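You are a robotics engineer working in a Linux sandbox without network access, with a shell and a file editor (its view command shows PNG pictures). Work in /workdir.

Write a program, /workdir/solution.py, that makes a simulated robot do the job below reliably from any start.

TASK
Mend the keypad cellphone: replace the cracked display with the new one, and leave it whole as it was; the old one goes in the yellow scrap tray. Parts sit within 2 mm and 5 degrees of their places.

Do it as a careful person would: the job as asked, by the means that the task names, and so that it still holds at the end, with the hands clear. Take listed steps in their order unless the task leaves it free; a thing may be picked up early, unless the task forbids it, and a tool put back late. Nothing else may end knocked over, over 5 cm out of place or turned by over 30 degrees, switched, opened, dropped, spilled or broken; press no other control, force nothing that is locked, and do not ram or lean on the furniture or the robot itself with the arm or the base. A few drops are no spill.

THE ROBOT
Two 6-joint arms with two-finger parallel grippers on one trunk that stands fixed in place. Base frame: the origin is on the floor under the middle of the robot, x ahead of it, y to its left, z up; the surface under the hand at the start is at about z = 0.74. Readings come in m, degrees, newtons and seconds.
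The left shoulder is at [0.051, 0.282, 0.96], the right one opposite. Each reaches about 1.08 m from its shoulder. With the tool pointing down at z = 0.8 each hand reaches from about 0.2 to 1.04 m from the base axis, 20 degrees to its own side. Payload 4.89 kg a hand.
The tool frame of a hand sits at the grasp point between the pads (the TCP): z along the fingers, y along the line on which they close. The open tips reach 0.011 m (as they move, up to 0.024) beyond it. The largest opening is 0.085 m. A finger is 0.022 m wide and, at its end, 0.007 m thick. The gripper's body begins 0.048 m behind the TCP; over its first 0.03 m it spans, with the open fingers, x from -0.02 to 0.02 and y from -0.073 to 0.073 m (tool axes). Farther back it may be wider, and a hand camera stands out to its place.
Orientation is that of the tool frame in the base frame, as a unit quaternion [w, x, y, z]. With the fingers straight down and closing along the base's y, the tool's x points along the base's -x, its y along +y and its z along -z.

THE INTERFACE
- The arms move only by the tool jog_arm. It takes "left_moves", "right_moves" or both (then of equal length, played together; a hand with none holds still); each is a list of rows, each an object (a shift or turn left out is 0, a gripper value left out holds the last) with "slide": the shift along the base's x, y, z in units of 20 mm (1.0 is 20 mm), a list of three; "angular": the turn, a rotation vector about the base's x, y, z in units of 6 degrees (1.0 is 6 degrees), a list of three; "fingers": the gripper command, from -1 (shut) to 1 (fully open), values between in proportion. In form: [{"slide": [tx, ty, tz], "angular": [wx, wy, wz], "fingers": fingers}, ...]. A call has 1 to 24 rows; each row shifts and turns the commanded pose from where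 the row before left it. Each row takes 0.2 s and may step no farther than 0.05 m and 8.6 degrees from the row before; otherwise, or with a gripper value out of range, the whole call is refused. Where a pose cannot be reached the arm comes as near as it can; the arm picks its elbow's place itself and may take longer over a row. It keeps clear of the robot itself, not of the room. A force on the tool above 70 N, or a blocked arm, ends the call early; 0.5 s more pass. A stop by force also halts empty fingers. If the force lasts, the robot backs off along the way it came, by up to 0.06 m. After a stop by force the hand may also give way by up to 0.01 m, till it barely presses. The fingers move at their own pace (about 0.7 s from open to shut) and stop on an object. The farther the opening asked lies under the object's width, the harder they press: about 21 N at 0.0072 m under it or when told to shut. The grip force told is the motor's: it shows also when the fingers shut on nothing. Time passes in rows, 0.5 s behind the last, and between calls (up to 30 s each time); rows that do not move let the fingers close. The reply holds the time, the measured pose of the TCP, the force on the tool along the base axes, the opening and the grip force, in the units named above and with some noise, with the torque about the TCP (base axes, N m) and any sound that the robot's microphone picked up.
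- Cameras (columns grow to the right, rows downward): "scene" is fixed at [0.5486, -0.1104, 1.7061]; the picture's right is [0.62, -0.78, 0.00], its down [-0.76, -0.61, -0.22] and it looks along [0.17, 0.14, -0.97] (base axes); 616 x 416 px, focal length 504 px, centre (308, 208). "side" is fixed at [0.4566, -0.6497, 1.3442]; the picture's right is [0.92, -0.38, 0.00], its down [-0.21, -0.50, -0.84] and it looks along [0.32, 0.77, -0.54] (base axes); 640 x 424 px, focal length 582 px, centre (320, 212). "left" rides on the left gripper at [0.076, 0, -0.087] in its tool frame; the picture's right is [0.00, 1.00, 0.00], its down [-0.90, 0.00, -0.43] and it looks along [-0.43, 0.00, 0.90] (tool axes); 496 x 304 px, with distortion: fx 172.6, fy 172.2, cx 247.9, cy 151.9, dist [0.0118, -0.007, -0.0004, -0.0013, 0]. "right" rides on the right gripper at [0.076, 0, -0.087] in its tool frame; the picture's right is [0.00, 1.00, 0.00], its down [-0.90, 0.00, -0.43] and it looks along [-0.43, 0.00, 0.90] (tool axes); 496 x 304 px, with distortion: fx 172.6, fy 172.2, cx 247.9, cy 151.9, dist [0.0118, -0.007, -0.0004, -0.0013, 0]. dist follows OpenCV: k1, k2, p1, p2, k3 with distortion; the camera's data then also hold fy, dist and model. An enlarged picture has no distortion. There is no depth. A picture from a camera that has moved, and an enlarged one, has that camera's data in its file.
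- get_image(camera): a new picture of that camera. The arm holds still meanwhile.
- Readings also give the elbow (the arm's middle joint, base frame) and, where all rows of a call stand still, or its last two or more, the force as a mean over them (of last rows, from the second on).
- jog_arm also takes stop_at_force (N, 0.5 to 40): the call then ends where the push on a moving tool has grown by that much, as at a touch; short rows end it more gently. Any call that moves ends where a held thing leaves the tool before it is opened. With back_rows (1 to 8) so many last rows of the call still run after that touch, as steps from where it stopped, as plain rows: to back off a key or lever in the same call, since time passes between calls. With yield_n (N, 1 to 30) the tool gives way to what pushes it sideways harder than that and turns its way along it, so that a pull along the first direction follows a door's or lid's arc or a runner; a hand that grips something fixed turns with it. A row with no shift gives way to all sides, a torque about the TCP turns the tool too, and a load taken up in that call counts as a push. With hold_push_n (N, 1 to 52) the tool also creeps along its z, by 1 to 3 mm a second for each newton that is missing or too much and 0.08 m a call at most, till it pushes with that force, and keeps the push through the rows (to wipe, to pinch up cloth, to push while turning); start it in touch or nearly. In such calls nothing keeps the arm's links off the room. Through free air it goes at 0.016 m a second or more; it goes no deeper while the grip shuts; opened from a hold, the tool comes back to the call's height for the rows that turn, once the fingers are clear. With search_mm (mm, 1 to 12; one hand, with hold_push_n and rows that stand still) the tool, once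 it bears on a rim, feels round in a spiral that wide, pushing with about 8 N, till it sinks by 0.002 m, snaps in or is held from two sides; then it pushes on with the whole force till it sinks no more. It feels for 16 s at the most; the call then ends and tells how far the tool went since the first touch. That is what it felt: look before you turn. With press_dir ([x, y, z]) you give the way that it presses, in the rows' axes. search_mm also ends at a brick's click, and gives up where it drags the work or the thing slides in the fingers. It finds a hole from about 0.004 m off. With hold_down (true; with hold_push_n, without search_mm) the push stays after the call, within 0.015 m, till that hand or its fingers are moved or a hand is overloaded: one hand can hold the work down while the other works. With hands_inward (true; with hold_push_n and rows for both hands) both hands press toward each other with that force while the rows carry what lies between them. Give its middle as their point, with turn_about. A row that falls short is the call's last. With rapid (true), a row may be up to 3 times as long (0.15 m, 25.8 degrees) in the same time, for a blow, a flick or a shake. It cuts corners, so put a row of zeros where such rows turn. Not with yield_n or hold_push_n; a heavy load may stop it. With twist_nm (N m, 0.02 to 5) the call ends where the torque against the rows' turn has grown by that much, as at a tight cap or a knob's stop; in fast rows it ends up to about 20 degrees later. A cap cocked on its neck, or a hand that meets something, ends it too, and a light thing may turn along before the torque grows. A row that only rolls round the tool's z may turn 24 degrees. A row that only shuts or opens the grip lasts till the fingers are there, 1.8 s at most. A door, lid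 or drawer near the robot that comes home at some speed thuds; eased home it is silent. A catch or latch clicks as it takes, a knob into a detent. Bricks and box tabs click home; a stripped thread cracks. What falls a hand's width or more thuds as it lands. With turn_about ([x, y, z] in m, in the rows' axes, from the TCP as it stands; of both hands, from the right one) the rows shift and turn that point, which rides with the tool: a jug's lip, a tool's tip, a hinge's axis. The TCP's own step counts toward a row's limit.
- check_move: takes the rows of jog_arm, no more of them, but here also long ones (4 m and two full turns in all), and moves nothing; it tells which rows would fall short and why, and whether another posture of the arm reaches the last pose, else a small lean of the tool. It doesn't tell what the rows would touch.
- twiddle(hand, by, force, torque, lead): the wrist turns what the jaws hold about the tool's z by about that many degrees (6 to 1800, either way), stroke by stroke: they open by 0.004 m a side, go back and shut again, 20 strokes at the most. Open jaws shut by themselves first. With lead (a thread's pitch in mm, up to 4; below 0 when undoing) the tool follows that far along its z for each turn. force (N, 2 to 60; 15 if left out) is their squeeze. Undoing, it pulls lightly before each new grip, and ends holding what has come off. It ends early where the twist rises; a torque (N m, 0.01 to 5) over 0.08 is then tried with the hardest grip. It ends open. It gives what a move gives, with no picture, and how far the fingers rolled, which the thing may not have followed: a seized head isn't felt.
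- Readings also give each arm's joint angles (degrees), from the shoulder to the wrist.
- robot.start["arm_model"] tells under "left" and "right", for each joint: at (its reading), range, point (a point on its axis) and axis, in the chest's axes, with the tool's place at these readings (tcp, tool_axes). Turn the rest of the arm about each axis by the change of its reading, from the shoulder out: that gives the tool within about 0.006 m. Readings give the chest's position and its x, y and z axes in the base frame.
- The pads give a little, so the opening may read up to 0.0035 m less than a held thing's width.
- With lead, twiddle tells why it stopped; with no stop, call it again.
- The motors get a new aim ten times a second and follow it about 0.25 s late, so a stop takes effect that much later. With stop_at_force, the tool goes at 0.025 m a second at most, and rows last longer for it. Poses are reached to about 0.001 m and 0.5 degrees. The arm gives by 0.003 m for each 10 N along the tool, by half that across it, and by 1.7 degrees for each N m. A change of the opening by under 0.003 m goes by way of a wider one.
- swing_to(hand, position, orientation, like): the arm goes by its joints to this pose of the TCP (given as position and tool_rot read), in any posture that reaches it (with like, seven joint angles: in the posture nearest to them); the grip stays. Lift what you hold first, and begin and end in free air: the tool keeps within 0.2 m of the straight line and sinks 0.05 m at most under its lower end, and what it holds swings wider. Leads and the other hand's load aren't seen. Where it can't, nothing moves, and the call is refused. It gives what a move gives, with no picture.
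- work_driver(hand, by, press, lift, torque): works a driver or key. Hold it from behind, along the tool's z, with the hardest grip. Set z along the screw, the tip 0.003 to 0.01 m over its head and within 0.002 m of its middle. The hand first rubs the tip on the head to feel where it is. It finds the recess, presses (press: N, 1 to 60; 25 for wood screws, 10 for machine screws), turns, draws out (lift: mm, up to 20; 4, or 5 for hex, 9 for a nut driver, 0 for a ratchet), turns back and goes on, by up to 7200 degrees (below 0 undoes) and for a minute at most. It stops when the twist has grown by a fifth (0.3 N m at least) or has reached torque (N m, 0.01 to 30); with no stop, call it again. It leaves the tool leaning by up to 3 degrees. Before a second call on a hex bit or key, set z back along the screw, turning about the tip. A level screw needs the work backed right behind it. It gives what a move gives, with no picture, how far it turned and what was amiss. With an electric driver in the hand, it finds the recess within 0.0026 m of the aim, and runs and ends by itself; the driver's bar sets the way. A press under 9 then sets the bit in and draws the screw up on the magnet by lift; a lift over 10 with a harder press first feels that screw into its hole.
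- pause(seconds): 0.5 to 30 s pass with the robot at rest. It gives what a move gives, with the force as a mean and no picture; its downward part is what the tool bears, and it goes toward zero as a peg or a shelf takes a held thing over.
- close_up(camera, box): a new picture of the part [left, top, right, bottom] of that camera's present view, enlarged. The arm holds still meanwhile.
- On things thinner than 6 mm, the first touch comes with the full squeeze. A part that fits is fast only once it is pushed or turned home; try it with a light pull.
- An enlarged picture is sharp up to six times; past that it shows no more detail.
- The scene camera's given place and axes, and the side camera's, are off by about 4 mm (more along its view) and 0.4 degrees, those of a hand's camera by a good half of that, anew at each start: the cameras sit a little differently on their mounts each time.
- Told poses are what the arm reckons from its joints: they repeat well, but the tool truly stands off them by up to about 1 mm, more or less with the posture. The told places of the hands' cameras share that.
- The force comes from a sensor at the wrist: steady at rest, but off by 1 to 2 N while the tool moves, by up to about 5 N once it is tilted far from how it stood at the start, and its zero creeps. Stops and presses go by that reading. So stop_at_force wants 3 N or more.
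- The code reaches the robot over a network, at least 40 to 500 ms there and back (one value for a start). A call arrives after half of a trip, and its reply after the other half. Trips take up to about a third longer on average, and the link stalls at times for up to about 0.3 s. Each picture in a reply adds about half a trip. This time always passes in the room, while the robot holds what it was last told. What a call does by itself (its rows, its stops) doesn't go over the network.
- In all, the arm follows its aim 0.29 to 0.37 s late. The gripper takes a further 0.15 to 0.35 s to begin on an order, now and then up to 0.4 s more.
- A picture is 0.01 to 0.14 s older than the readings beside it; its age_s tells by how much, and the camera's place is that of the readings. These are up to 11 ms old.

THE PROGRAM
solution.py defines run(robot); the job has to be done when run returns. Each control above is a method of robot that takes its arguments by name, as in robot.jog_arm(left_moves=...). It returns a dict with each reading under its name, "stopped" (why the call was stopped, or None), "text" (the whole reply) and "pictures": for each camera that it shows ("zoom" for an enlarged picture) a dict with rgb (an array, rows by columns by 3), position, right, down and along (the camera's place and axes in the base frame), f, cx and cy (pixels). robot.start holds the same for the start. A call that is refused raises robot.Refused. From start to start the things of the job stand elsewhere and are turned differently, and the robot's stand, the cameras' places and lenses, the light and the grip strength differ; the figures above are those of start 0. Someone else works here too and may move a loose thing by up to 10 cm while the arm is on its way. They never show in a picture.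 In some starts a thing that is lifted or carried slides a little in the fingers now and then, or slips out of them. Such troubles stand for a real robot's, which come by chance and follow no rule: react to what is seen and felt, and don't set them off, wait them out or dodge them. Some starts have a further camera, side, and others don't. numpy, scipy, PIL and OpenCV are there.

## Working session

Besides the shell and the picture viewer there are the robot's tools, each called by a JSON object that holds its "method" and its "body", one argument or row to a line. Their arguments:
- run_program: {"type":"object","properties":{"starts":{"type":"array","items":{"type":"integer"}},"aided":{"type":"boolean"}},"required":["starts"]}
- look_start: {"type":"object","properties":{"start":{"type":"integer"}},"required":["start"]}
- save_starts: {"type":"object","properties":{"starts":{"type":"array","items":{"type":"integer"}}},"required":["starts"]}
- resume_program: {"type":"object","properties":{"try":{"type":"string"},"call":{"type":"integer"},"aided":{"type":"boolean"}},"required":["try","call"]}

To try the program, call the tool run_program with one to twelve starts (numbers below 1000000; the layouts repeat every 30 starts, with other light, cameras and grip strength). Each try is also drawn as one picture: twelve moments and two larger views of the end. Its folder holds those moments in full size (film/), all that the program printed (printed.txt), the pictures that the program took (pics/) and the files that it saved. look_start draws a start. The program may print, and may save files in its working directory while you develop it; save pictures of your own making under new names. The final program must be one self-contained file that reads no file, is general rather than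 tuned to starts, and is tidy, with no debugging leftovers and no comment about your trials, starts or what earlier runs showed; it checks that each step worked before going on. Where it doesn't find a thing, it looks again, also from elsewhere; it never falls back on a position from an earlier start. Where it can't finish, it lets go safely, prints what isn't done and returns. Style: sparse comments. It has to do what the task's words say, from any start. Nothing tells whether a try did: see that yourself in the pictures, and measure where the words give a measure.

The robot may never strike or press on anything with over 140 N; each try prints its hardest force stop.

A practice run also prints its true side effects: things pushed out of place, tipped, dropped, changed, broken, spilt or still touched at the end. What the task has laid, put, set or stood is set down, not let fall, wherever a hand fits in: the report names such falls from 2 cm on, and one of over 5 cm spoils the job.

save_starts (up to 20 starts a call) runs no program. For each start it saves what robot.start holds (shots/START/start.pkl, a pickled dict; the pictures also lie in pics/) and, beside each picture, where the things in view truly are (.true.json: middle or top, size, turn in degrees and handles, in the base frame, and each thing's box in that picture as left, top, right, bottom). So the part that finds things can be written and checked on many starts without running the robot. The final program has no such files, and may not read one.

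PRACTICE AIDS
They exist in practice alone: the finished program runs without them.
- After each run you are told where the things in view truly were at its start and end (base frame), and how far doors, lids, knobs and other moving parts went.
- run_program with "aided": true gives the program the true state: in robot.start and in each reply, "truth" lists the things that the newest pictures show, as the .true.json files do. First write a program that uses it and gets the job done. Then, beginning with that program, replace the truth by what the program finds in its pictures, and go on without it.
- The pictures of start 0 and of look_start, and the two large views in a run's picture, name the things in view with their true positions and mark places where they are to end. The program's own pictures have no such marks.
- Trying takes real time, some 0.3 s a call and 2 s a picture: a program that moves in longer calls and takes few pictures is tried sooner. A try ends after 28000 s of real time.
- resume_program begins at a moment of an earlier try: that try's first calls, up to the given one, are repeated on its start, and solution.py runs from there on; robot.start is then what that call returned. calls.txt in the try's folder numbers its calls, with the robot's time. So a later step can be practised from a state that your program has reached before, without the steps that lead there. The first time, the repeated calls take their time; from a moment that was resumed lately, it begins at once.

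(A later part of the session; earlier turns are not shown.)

{"method": "run_program", "body": {
  "starts": [100,101,102,103,104,105,106,107,108,109,110,111]
}}

```text
start 100: the program ran to its end; ended at 302 s after 230 calls; force stops 0; side effects: none; picture: runs/030_start100/film.png
truly, at the start (base frame, m): keypad middle [0.727, -0.025, 0.778], turned -90.0 degrees; new display middle [0.72, 0.095, 0.756], turned -90.0 degrees; display bracket middle [0.781, -0.025, 0.777], turned -90.0 degrees; phone fascia middle [0.755, -0.025, 0.777], turned -90.0 degrees; cracked display middle [0.781, -0.025, 0.776], turned -90.0 degrees; scrap top [0.755, -0.228, 0.75], turned -90.0 degrees; yellow scrap tray middle [0.755, -0.228, 0.757], turned -90.0 degrees; pink polishing cloth middle [0.74, -0.444, 0.758], its own corners [[0.743, -0.525, 0.741], [0.679, -0.431, 0.741], [0.708, -0.333, 0.752], [0.785, -0.497, 0.741]], 38% lying open; clamped keypad phone middle [0.763, -0.025, 0.761], turned -90.0 degrees; grey repair mat middle [0.765, -0.025, 0.747], turned -90.0 degrees; yellow screen cloth middle [0.734, 0.421, 0.76], its own corners [[0.772, 0.414, 0.741], [0.722, 0.503, 0.741], [0.692, 0.36, 0.745], [0.742, 0.303, 0.742]], 22% lying open
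truly, at the end (base frame, m): keypad middle [0.726, -0.025, 0.778], turned -90.0 degrees; new display middle [0.781, -0.025, 0.776], turned -90.0 degrees; display bracket middle [0.781, -0.025, 0.777], turned -90.0 degrees; phone fascia middle [0.755, -0.025, 0.777], turned -90.0 degrees; cracked display middle [0.756, -0.228, 0.752], turned -90.0 degrees; scrap top [0.755, -0.228, 0.75], turned -90.0 degrees
The phone is mended.

start 101: the program ran to its end; ended at 331 s after 225 calls; force stops 0; side effects: none; picture: runs/030_start101/film.png
truly, at the start (base frame, m): keypad middle [0.627, -0.025, 0.778], turned -90.0 degrees; new display middle [0.62, 0.095, 0.756], turned -90.0 degrees; display bracket middle [0.681, -0.025, 0.777], turned -90.0 degrees; phone fascia middle [0.655, -0.025, 0.777], turned -90.0 degrees; cracked display middle [0.681, -0.025, 0.776], turned -90.0 degrees; scrap top [0.655, -0.228, 0.75], turned -90.0 degrees; yellow scrap tray middle [0.655, -0.228, 0.757], turned -90.0 degrees; yellow screen cloth middle [0.634, 0.421, 0.76], its own corners [[0.672, 0.414, 0.741], [0.622, 0.503, 0.741], [0.591, 0.36, 0.745], [0.642, 0.303, 0.742]], 22% lying open; pink polishing cloth middle [0.64, -0.444, 0.758], its own corners [[0.643, -0.524, 0.741], [0.58, -0.43, 0.741], [0.609, -0.333, 0.752], [0.685, -0.497, 0.741]], 38% lying open; clamped keypad phone middle [0.663, -0.025, 0.761], turned -90.0 degrees; grey repair mat middle [0.665, -0.025, 0.747], turned -90.0 degrees; purple lens cloth middle [0.843, -0.51, 0.754], its own corners [[0.869, -0.476, 0.741], [0.83, -0.396, 0.741], [0.705, -0.499, 0.757], [0.823, -0.561, 0.741]], 44% lying open
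truly, at the end (base frame, m): keypad middle [0.626, -0.025, 0.778], turned -90.0 degrees; new display middle [0.681, -0.025, 0.776], turned -90.0 degrees; display bracket middle [0.681, -0.024, 0.777], turned -90.0 degrees; phone fascia middle [0.655, -0.025, 0.777], turned -90.0 degrees; cracked display middle [0.658, -0.228, 0.752], turned -90.0 degrees; scrap top [0.655, -0.228, 0.75], turned -90.0 degrees; yellow screen cloth middle [0.634, 0.421, 0.76], its own corners [[0.672, 0.414, 0.741], [0.622, 0.503, 0.741], [0.591, 0.36, 0.745], [0.642, 0.303, 0.742]], 22% lying open; yellow scrap tray middle [0.655, -0.228, 0.757], turned -90.0 degrees; pink polishing cloth middle [0.64, -0.444, 0.758], its own corners [[0.643, -0.524, 0.741], [0.58, -0.43, 0.741], [0.609, -0.333, 0.752], [0.685, -0.497, 0.741]], 38% lying open
The phone is mended.

start 102: the program ran to its end; ended at 311 s after 241 calls; force stops 0; side effects: none; picture: runs/030_start102/film.png
truly, at the start (base frame, m): keypad middle [0.677, 0.125, 0.778], turned -90.0 degrees; new display middle [0.67, 0.245, 0.756], turned -90.0 degrees; display bracket middle [0.731, 0.125, 0.777], turned -90.0 degrees; phone fascia middle [0.705, 0.125, 0.777], turned -90.0 degrees; cracked display middle [0.731, 0.125, 0.776], turned -90.0 degrees; scrap top [0.705, -0.078, 0.75], turned -90.0 degrees; yellow screen cloth middle [0.684, 0.571, 0.76], its own corners [[0.722, 0.564, 0.741], [0.672, 0.653, 0.741], [0.642, 0.51, 0.745], [0.692, 0.453, 0.742]], 22% lying open; yellow scrap tray middle [0.705, -0.078, 0.757], turned -90.0 degrees; pink polishing cloth middle [0.69, -0.294, 0.758], its own corners [[0.693, -0.375, 0.741], [0.629, -0.281, 0.741], [0.658, -0.183, 0.752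], [0.735, -0.347, 0.741]], 38% lying open; orange dusting cloth middle [0.929, 0.564, 0.757], its own corners [[0.901, 0.491, 0.752], [0.856, 0.555, 0.741], [0.893, 0.689, 0.744], [1.048, 0.578, 0.741]], 37% lying open; clamped keypad phone middle [0.713, 0.125, 0.761], turned -90.0 degrees; grey repair mat middle [0.715, 0.125, 0.747], turned -90.0 degrees; display change leaflet middle [0.993, 0.213, 0.873], turned -96.0 degrees
truly, at the end (base frame, m): keypad middle [0.676, 0.125, 0.778], turned -90.0 degrees; new display middle [0.731, 0.125, 0.776], turned -90.0 degrees; display bracket middle [0.731, 0.125, 0.777], turned -90.0 degrees; phone fascia middle [0.705, 0.125, 0.777], turned -90.0 degrees; cracked display middle [0.707, -0.078, 0.752], turned -90.0 degrees; scrap top [0.705, -0.078, 0.75], turned -90.0 degrees; pink polishing cloth middle [0.69, -0.294, 0.758], its own corners [[0.693, -0.375, 0.741], [0.629, -0.281, 0.741], [0.658, -0.183, 0.752], [0.735, -0.347, 0.741]], 38% lying open
The phone is mended.

start 103: the program ran to its end; ended at 313 s after 234 calls; force stops 0; side effects: none; picture: runs/030_start103/film.png
truly, at the start (base frame, m): keypad middle [0.577, 0.025, 0.778], turned -90.0 degrees; new display middle [0.57, 0.145, 0.756], turned -90.0 degrees; display bracket middle [0.631, 0.025, 0.777], turned -90.0 degrees; phone fascia middle [0.605, 0.025, 0.777], turned -90.0 degrees; cracked display middle [0.631, 0.025, 0.776], turned -90.0 degrees; scrap top [0.605, -0.178, 0.75], turned -90.0 degrees; yellow scrap tray middle [0.605, -0.178, 0.757], turned -90.0 degrees; pink polishing cloth middle [0.59, -0.394, 0.758], its own corners [[0.593, -0.475, 0.741], [0.529, -0.381, 0.741], [0.558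, -0.283, 0.752], [0.635, -0.447, 0.741]], 38% lying open; clamped keypad phone middle [0.613, 0.025, 0.761], turned -90.0 degrees; display change leaflet middle [0.887, -0.011, 0.873], turned -96.0 degrees; grey repair mat middle [0.615, 0.025, 0.747], turned -90.0 degrees; purple lens cloth middle [0.793, -0.46, 0.754], its own corners [[0.819, -0.426, 0.741], [0.78, -0.346, 0.741], [0.655, -0.45, 0.757], [0.773, -0.511, 0.741]], 44% lying open; yellow screen cloth middle [0.584, 0.471, 0.76], its own corners [[0.622, 0.464, 0.741], [0.572, 0.553, 0.741], [0.542, 0.41, 0.745], [0.592, 0.353, 0.742]], 22% lying open
truly, at the end (base frame, m): keypad middle [0.576, 0.025, 0.778], turned -90.0 degrees; new display middle [0.631, 0.025, 0.776], turned -90.0 degrees; display bracket middle [0.631, 0.025, 0.777], turned -90.0 degrees; phone fascia middle [0.605, 0.025, 0.777], turned -90.0 degrees; cracked display middle [0.607, -0.178, 0.752], turned -90.0 degrees; scrap top [0.605, -0.178, 0.75], turned -90.0 degrees; pink polishing cloth middle [0.59, -0.394, 0.758], its own corners [[0.593, -0.475, 0.741], [0.529, -0.381, 0.741], [0.558, -0.283, 0.752], [0.635, -0.447, 0.741]], 38% lying open; yellow screen cloth middle [0.584, 0.471, 0.76], its own corners [[0.622, 0.464, 0.741], [0.572, 0.553, 0.741], [0.542, 0.41, 0.745], [0.592, 0.353, 0.742]], 22% lying open; yellow scrap tray middle [0.605, -0.178, 0.757], turned -90.0 degrees
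The phone is mended.

start 104: the program ran to its end; ended at 303 s after 226 calls; force stops 0; side effects: none; picture: runs/030_start104/film.png
truly, at the start (base frame, m): keypad middle [0.677, 0.025, 0.778], turned -90.0 degrees; new display middle [0.67, 0.145, 0.756], turned -90.0 degrees; display bracket middle [0.731, 0.025, 0.777], turned -90.0 degrees; phone fascia middle [0.705, 0.025, 0.777], turned -90.0 degrees; cracked display middle [0.731, 0.025, 0.776], turned -90.0 degrees; scrap top [0.705, -0.178, 0.75], turned -90.0 degrees; yellow screen cloth middle [0.684, 0.471, 0.76], its own corners [[0.722, 0.464, 0.741], [0.672, 0.553, 0.741], [0.642, 0.41, 0.745], [0.692, 0.353, 0.742]], 22% lying open; yellow scrap tray middle [0.705, -0.178, 0.757], turned -90.0 degrees; pink polishing cloth middle [0.69, -0.394, 0.758], its own corners [[0.693, -0.475, 0.741], [0.629, -0.381, 0.741], [0.658, -0.283, 0.752], [0.735, -0.447, 0.741]], 38% lying open; clamped keypad phone middle [0.713, 0.025, 0.761], turned -90.0 degrees; orange dusting cloth middle [0.929, 0.464, 0.757], its own corners [[0.901, 0.391, 0.752], [0.856, 0.455, 0.741], [0.893, 0.589, 0.744], [1.048, 0.478, 0.741]], 37% lying open; grey repair mat middle [0.715, 0.025, 0.747], turned -90.0 degrees
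truly, at the end (base frame, m): keypad middle [0.676, 0.025, 0.778], turned -90.0 degrees; new display middle [0.731, 0.025, 0.776], turned -90.0 degrees; display bracket middle [0.731, 0.025, 0.777], turned -90.0 degrees; phone fascia middle [0.705, 0.025, 0.777], turned -90.0 degrees; cracked display middle [0.708, -0.178, 0.752], turned -90.0 degrees; scrap top [0.705, -0.178, 0.75], turned -90.0 degrees; pink polishing cloth middle [0.69, -0.394, 0.758], its own corners [[0.693, -0.475, 0.741], [0.629, -0.381, 0.741], [0.658, -0.283, 0.752], [0.735, -0.447, 0.741]], 38% lying open
The phone is mended.

start 105: the program ran to its end; ended at 370 s after 262 calls; force stops 0; side effects: none; picture: runs/030_start105/film.png
truly, at the start (base frame, m): keypad middle [0.727, 0.125, 0.778], turned -90.0 degrees; new display middle [0.72, 0.245, 0.756], turned -90.0 degrees; display bracket middle [0.781, 0.125, 0.777], turned -90.0 degrees; phone fascia middle [0.755, 0.125, 0.777], turned -90.0 degrees; cracked display middle [0.781, 0.125, 0.776], turned -90.0 degrees; scrap top [0.755, -0.078, 0.75], turned -90.0 degrees; pink polishing cloth middle [0.74, -0.294, 0.758], its own corners [[0.743, -0.375, 0.741], [0.679, -0.281, 0.741], [0.708, -0.183, 0.752], [0.785, -0.347, 0.741]], 38% lying open; yellow screen cloth middle [0.734, 0.571, 0.76], its own corners [[0.772, 0.564, 0.741], [0.722, 0.653, 0.741], [0.692, 0.51, 0.745], [0.742, 0.453, 0.742]], 22% lying open; yellow scrap tray middle [0.755, -0.078, 0.757], turned -90.0 degrees; purple lens cloth middle [0.943, -0.36, 0.754], its own corners [[0.969, -0.326, 0.741], [0.93, -0.246, 0.741], [0.805, -0.35, 0.757], [0.923, -0.411, 0.741]], 44% lying open; clamped keypad phone middle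 [0.763, 0.125, 0.761], turned -90.0 degrees; grey repair mat middle [0.765, 0.125, 0.747], turned -90.0 degrees; orange dusting cloth middle [0.979, 0.564, 0.757], its own corners [[0.951, 0.491, 0.752], [0.906, 0.555, 0.741], [0.943, 0.689, 0.744], [1.098, 0.578, 0.741]], 37% lying open
truly, at the end (base frame, m): keypad middle [0.726, 0.125, 0.778], turned -90.0 degrees; new display middle [0.781, 0.125, 0.776], turned -90.0 degrees; display bracket middle [0.781, 0.125, 0.777], turned -90.0 degrees; phone fascia middle [0.755, 0.125, 0.777], turned -90.0 degrees; cracked display middle [0.758, -0.078, 0.752], turned -90.0 degrees; scrap top [0.755, -0.078, 0.75], turned -90.0 degrees
Trouble: the bracket is not in the fingers.
Trouble: the bracket is no longer seen where it was.
The phone is mended.

start 106: the program ran to its end; ended at 276 s after 223 calls; force stops 0; side effects: none; picture: runs/030_start106/film.png
truly, at the start (base frame, m): keypad middle [0.727, 0.075, 0.778], turned -90.0 degrees; new display middle [0.72, 0.195, 0.756], turned -90.0 degrees; display bracket middle [0.781, 0.075, 0.777], turned -90.0 degrees; phone fascia middle [0.755, 0.075, 0.777], turned -90.0 degrees; cracked display middle [0.781, 0.075, 0.776], turned -90.0 degrees; scrap top [0.755, -0.128, 0.75], turned -90.0 degrees; yellow scrap tray middle [0.755, -0.128, 0.757], turned -90.0 degrees; pink polishing cloth middle [0.74, -0.344, 0.758], its own corners [[0.743, -0.425, 0.741], [0.679, -0.331, 0.741], [0.708, -0.233, 0.752], [0.785, -0.397, 0.741]], 38% lying open; yellow screen cloth middle [0.734, 0.521, 0.76], its own corners [[0.772, 0.514, 0.741], [0.722, 0.603, 0.741], [0.692, 0.46, 0.745], [0.742, 0.403, 0.742]], 22% lying open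; clamped keypad phone middle [0.763, 0.075, 0.761], turned -90.0 degrees; grey repair mat middle [0.765, 0.075, 0.747], turned -90.0 degrees
truly, at the end (base frame, m): keypad middle [0.726, 0.075, 0.778], turned -90.0 degrees; new display middle [0.781, 0.075, 0.776], turned -90.0 degrees; display bracket middle [0.781, 0.075, 0.777], turned -90.0 degrees; phone fascia middle [0.755, 0.075, 0.777], turned -90.0 degrees; cracked display middle [0.757, -0.128, 0.752], turned -90.0 degrees; scrap top [0.755, -0.128, 0.75], turned -90.0 degrees
The phone is mended.

start 107: the program ran to its end; ended at 384 s after 299 calls; force stops 0; side effects: none; picture: runs/030_start107/film.png
truly, at the start (base frame, m): keypad middle [0.627, 0.075, 0.778], turned -90.0 degrees; new display middle [0.62, 0.195, 0.756], turned -90.0 degrees; display bracket middle [0.681, 0.075, 0.777], turned -90.0 degrees; phone fascia middle [0.655, 0.075, 0.777], turned -90.0 degrees; cracked display middle [0.681, 0.075, 0.776], turned -90.0 degrees; scrap top [0.655, -0.128, 0.75], turned -90.0 degrees; yellow scrap tray middle [0.655, -0.128, 0.757], turned -90.0 degrees; pink polishing cloth middle [0.64, -0.344, 0.758], its own corners [[0.643, -0.425, 0.741], [0.579, -0.331, 0.741], [0.608, -0.233, 0.752], [0.685, -0.397, 0.741]], 38% lying open; yellow screen cloth middle [0.634, 0.521, 0.76], its own corners [[0.672, 0.514, 0.741], [0.622, 0.603, 0.741], [0.592, 0.46, 0.745], [0.642, 0.403, 0.742]], 22% lying open; clamped keypad phone middle [0.663, 0.075, 0.761], turned -90.0 degrees; grey repair mat middle [0.665, 0.075, 0.747], turned -90.0 degrees; purple lens cloth middle [0.843, -0.41, 0.754], its own corners [[0.869, -0.376, 0.741], [0.83, -0.296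, 0.741], [0.705, -0.4, 0.757], [0.823, -0.461, 0.741]], 44% lying open
truly, at the end (base frame, m): keypad middle [0.626, 0.075, 0.778], turned -90.0 degrees; new display middle [0.681, 0.075, 0.776], turned -90.0 degrees; display bracket middle [0.681, 0.075, 0.777], turned -90.0 degrees; phone fascia middle [0.655, 0.075, 0.777], turned -90.0 degrees; cracked display middle [0.657, -0.128, 0.752], turned -90.0 degrees; scrap top [0.655, -0.128, 0.75], turned -90.0 degrees; pink polishing cloth middle [0.64, -0.344, 0.758], its own corners [[0.643, -0.425, 0.741], [0.579, -0.331, 0.741], [0.608, -0.233, 0.752], [0.685, -0.397, 0.741]], 38% lying open; yellow scrap tray middle [0.655, -0.128, 0.757], turned -90.0 degrees; yellow screen cloth middle [0.634, 0.521, 0.76], its own corners [[0.672, 0.514, 0.741], [0.622, 0.603, 0.741], [0.592, 0.46, 0.745], [0.642, 0.403, 0.742]], 22% lying open
Trouble: the bracket is not in the fingers.
Trouble: the fingers don't get down beside the bracket.
Trouble: the bracket is not in the fingers.
The phone is mended.

start 108: the program ran to its end; ended at 296 s after 222 calls; force stops 0; side effects: none; picture: runs/030_start108/film.png
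truly, at the start (base frame, m): keypad middle [0.727, -0.025, 0.778], turned -90.0 degrees; new display middle [0.72, 0.095, 0.756], turned -90.0 degrees; display bracket middle [0.781, -0.025, 0.777], turned -90.0 degrees; phone fascia middle [0.755, -0.025, 0.777], turned -90.0 degrees; cracked display middle [0.781, -0.025, 0.776], turned -90.0 degrees; scrap top [0.755, -0.228, 0.75], turned -90.0 degrees; yellow scrap tray middle [0.755, -0.228, 0.757], turned -90.0 degrees; pink polishing cloth middle [0.74, -0.444, 0.758], its own corners [[0.743, -0.525, 0.741], [0.679, -0.431, 0.741], [0.708, -0.333, 0.752], [0.785, -0.497, 0.741]], 38% lying open; clamped keypad phone middle [0.763, -0.025, 0.761], turned -90.0 degrees; grey repair mat middle [0.765, -0.025, 0.747], turned -90.0 degrees
truly, at the end (base frame, m): keypad middle [0.726, -0.025, 0.778], turned -90.0 degrees; new display middle [0.781, -0.025, 0.776], turned -90.0 degrees; display bracket middle [0.781, -0.025, 0.777], turned -89.0 degrees; phone fascia middle [0.755, -0.025, 0.777], turned -90.0 degrees; cracked display middle [0.757, -0.228, 0.752], turned -90.0 degrees; scrap top [0.755, -0.228, 0.75], turned -90.0 degrees
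The phone is mended.

start 109: the program ran to its end; ended at 392 s after 222 calls; force stops 0; side effects: none; picture: runs/030_start109/film.png
truly, at the start (base frame, m): keypad middle [0.577, -0.025, 0.778], turned -90.0 degrees; new display middle [0.57, 0.095, 0.756], turned -90.0 degrees; display bracket middle [0.631, -0.025, 0.777], turned -90.0 degrees; phone fascia middle [0.605, -0.025, 0.777], turned -90.0 degrees; cracked display middle [0.631, -0.025, 0.776], turned -90.0 degrees; scrap top [0.605, -0.228, 0.75], turned -90.0 degrees; yellow scrap tray middle [0.605, -0.228, 0.757], turned -90.0 degrees; pink polishing cloth middle [0.59, -0.444, 0.758], its own corners [[0.593, -0.525, 0.741], [0.529, -0.431, 0.741], [0.558, -0.333, 0.752], [0.635, -0.497, 0.741]], 38% lying open; clamped keypad phone middle [0.613, -0.025, 0.761], turned -90.0 degrees; display change leaflet middle [0.862, -0.134, 0.873], turned -91.0 degrees; grey repair mat middle [0.615, -0.025, 0.747], turned -90.0 degrees; yellow screen cloth middle [0.584, 0.421, 0.76], its own corners [[0.622, 0.414, 0.741], [0.572, 0.503, 0.741], [0.542, 0.36, 0.745], [0.592, 0.303, 0.742]], 22% lying open; purple lens cloth middle [0.793, -0.51, 0.754], its own corners [[0.819, -0.476, 0.741], [0.78, -0.396, 0.741], [0.655, -0.5, 0.757], [0.773, -0.561, 0.741]], 44% lying open
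truly, at the end (base frame, m): keypad middle [0.576, -0.025, 0.778], turned -90.0 degrees; new display middle [0.631, -0.025, 0.776], turned -90.0 degrees; display bracket middle [0.631, -0.025, 0.777], turned -90.0 degrees; phone fascia middle [0.605, -0.025, 0.777], turned -90.0 degrees; cracked display middle [0.607, -0.228, 0.752], turned -90.0 degrees; scrap top [0.605, -0.228, 0.75], turned -90.0 degrees; yellow screen cloth middle [0.584, 0.421, 0.76], its own corners [[0.622, 0.414, 0.741], [0.572, 0.503, 0.741], [0.542, 0.36, 0.745], [0.592, 0.303, 0.742]], 22% lying open; yellow scrap tray middle [0.605, -0.228, 0.757], turned -90.0 degrees; pink polishing cloth middle [0.59, -0.444, 0.758], its own corners [[0.593, -0.525, 0.741], [0.529, -0.431, 0.741], [0.558, -0.333, 0.752], [0.635, -0.497, 0.741]], 38% lying open
The phone is mended.

start 110: the program ran to its end; ended at 287 s after 226 calls; force stops 0; side effects: none; picture: runs/030_start110/film.png
truly, at the start (base frame, m): keypad middle [0.627, 0.125, 0.778], turned -90.0 degrees; new display middle [0.62, 0.245, 0.756], turned -90.0 degrees; display bracket middle [0.681, 0.125, 0.777], turned -90.0 degrees; phone fascia middle [0.655, 0.125, 0.777], turned -90.0 degrees; cracked display middle [0.681, 0.125, 0.776], turned -90.0 degrees; scrap top [0.655, -0.078, 0.75], turned -90.0 degrees; pink polishing cloth middle [0.64, -0.294, 0.758], its own corners [[0.643, -0.375, 0.741], [0.579, -0.281, 0.741], [0.608, -0.183, 0.752], [0.685, -0.347, 0.741]], 38% lying open; yellow scrap tray middle [0.655, -0.078, 0.757], turned -90.0 degrees; clamped keypad phone middle [0.663, 0.125, 0.761], turned -90.0 degrees; grey repair mat middle [0.665, 0.125, 0.747], turned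 -90.0 degrees; yellow screen cloth middle [0.634, 0.571, 0.76], its own corners [[0.672, 0.564, 0.741], [0.622, 0.653, 0.741], [0.592, 0.51, 0.745], [0.642, 0.453, 0.742]], 22% lying open; purple lens cloth middle [0.843, -0.36, 0.754], its own corners [[0.869, -0.326, 0.741], [0.83, -0.246, 0.741], [0.705, -0.35, 0.757], [0.823, -0.411, 0.741]], 44% lying open
truly, at the end (base frame, m): keypad middle [0.627, 0.125, 0.778], turned -90.0 degrees; new display middle [0.681, 0.125, 0.776], turned -90.0 degrees; display bracket middle [0.681, 0.125, 0.777], turned -90.0 degrees; phone fascia middle [0.655, 0.125, 0.777], turned -90.0 degrees; cracked display middle [0.657, -0.078, 0.752], turned -90.0 degrees; scrap top [0.655, -0.078, 0.75], turned -90.0 degrees; pink polishing cloth middle [0.64, -0.294, 0.758], its own corners [[0.643, -0.375, 0.741], [0.579, -0.281, 0.741], [0.608, -0.183, 0.752], [0.685, -0.347, 0.741]], 38% lying open; clamped keypad phone middle [0.663, 0.125, 0.761], turned -90.0 degrees; grey repair mat middle [0.665, 0.125, 0.747], turned -90.0 degrees
The phone is mended.

start 111: the program ran to its end; ended at 292 s after 222 calls; force stops 0; side effects: none; picture: runs/030_start111/film.png
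truly, at the start (base frame, m): keypad middle [0.627, 0.025, 0.778], turned -90.0 degrees; new display middle [0.62, 0.145, 0.756], turned -90.0 degrees; display bracket middle [0.681, 0.025, 0.777], turned -90.0 degrees; phone fascia middle [0.655, 0.025, 0.777], turned -90.0 degrees; cracked display middle [0.681, 0.025, 0.776], turned -90.0 degrees; scrap top [0.655, -0.178, 0.75], turned -90.0 degrees; pink polishing cloth middle [0.64, -0.394, 0.758], its own corners [[0.643, -0.475, 0.741], [0.579, -0.381, 0.741], [0.608, -0.283, 0.752], [0.685, -0.447, 0.741]], 38% lying open; yellow scrap tray middle [0.655, -0.178, 0.757], turned -90.0 degrees; clamped keypad phone middle [0.663, 0.025, 0.761], turned -90.0 degrees; grey repair mat middle [0.665, 0.025, 0.747], turned -90.0 degrees; yellow screen cloth middle [0.634, 0.471, 0.76], its own corners [[0.672, 0.464, 0.741], [0.622, 0.553, 0.741], [0.592, 0.41, 0.745], [0.642, 0.353, 0.742]], 22% lying open; purple lens cloth middle [0.843, -0.46, 0.754], its own corners [[0.869, -0.426, 0.741], [0.83, -0.346, 0.741], [0.705, -0.45, 0.757], [0.823, -0.511, 0.741]], 44% lying open
truly, at the end (base frame, m): keypad middle [0.626, 0.025, 0.778], turned -90.0 degrees; new display middle [0.681, 0.025, 0.776], turned -90.0 degrees; display bracket middle [0.681, 0.025, 0.777], turned -90.0 degrees; phone fascia middle [0.655, 0.025, 0.777], turned -90.0 degrees; cracked display middle [0.657, -0.178, 0.752], turned -90.0 degrees; scrap top [0.655, -0.178, 0.75], turned -90.0 degrees; pink polishing cloth middle [0.64, -0.394, 0.758], its own corners [[0.643, -0.475, 0.741], [0.579, -0.381, 0.741], [0.608, -0.283, 0.752], [0.685, -0.447, 0.741]], 38% lying open; yellow screen cloth middle [0.634, 0.471, 0.76],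 its own corners [[0.672, 0.464, 0.741], [0.622, 0.553, 0.741], [0.592, 0.41, 0.745], [0.642, 0.353, 0.742]], 22% lying open; yellow scrap tray middle [0.655, -0.178, 0.757], turned -90.0 degrees
The phone is mended.
```

```bash
cd /workdir && wc -l solution.py && cmp solution.py runs/030_start107/solution.py && echo same && cp solution.py final_030.py && cp -r src src_030 && ls runs/030_start107 runs/030_start107/film
```

```text
903 solution.py
same
runs/030_start107:
calls.txt
film
film.png
pics
printed.txt
solution.py

runs/030_start107/film:
00_0s.png
01_18s.png
02_40s.png
03_63s.png
04_90s.png
05_114s.png
06_135s.png
07_171s.png
08_216s.png
09_268s.png
10_315s.png
11_384s.png
```

View /workdir/runs/030_start107/film.png

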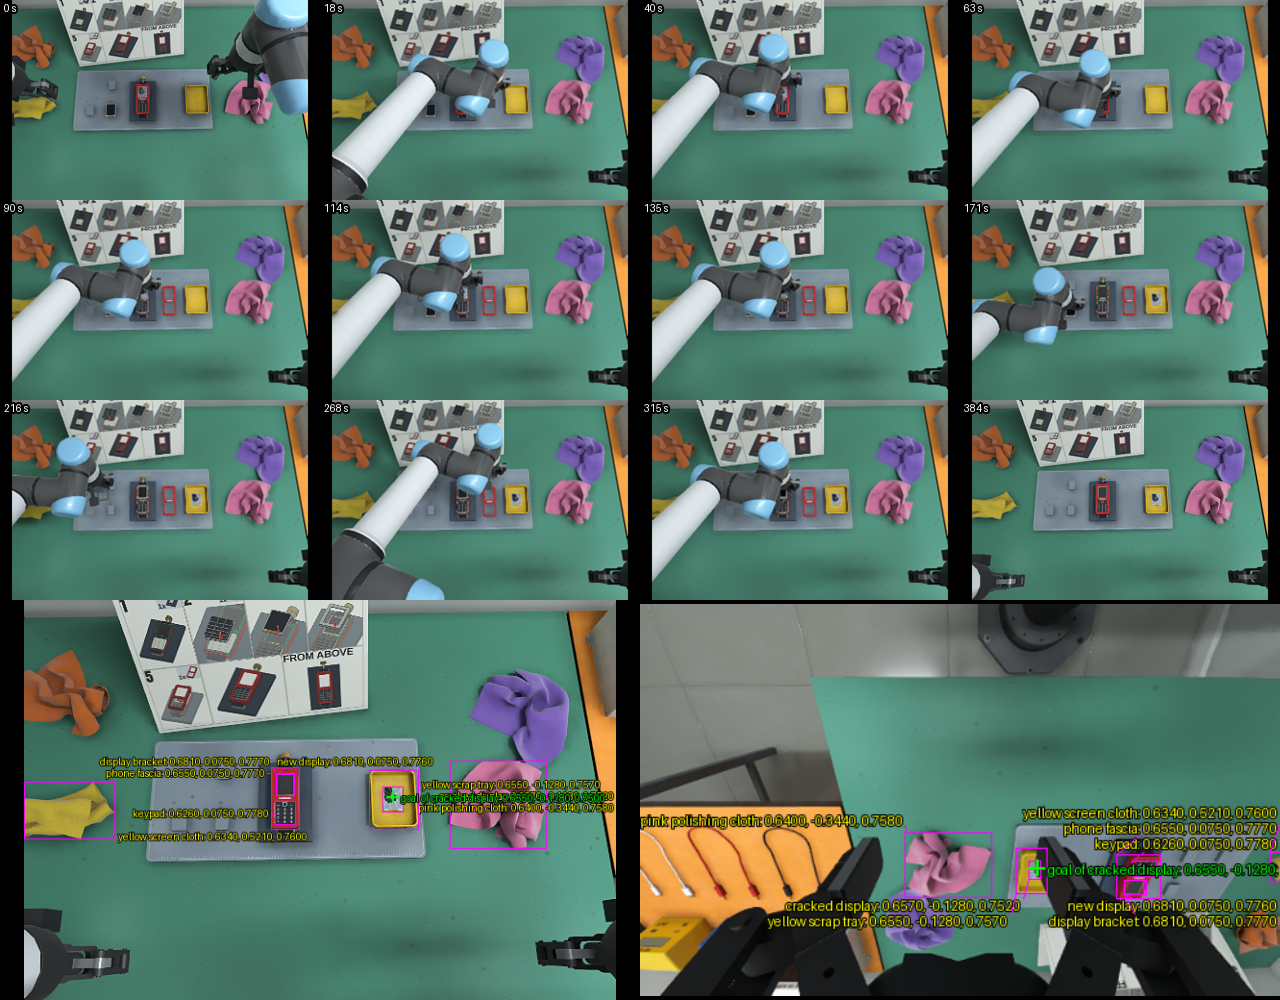

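```bash
cd /workdir && head -5 runs/030_start107/calls.txt | cut -c1-220; grep -i -E "left the tool|thud" runs/030_start*/calls.txt | cut -c1-260
```

```text
1 0.1 s get_image
2 3.6 s close_up
3 7.1 s jog_arm
4 9.9 s jog_arm
5 10.0 s check_move
```

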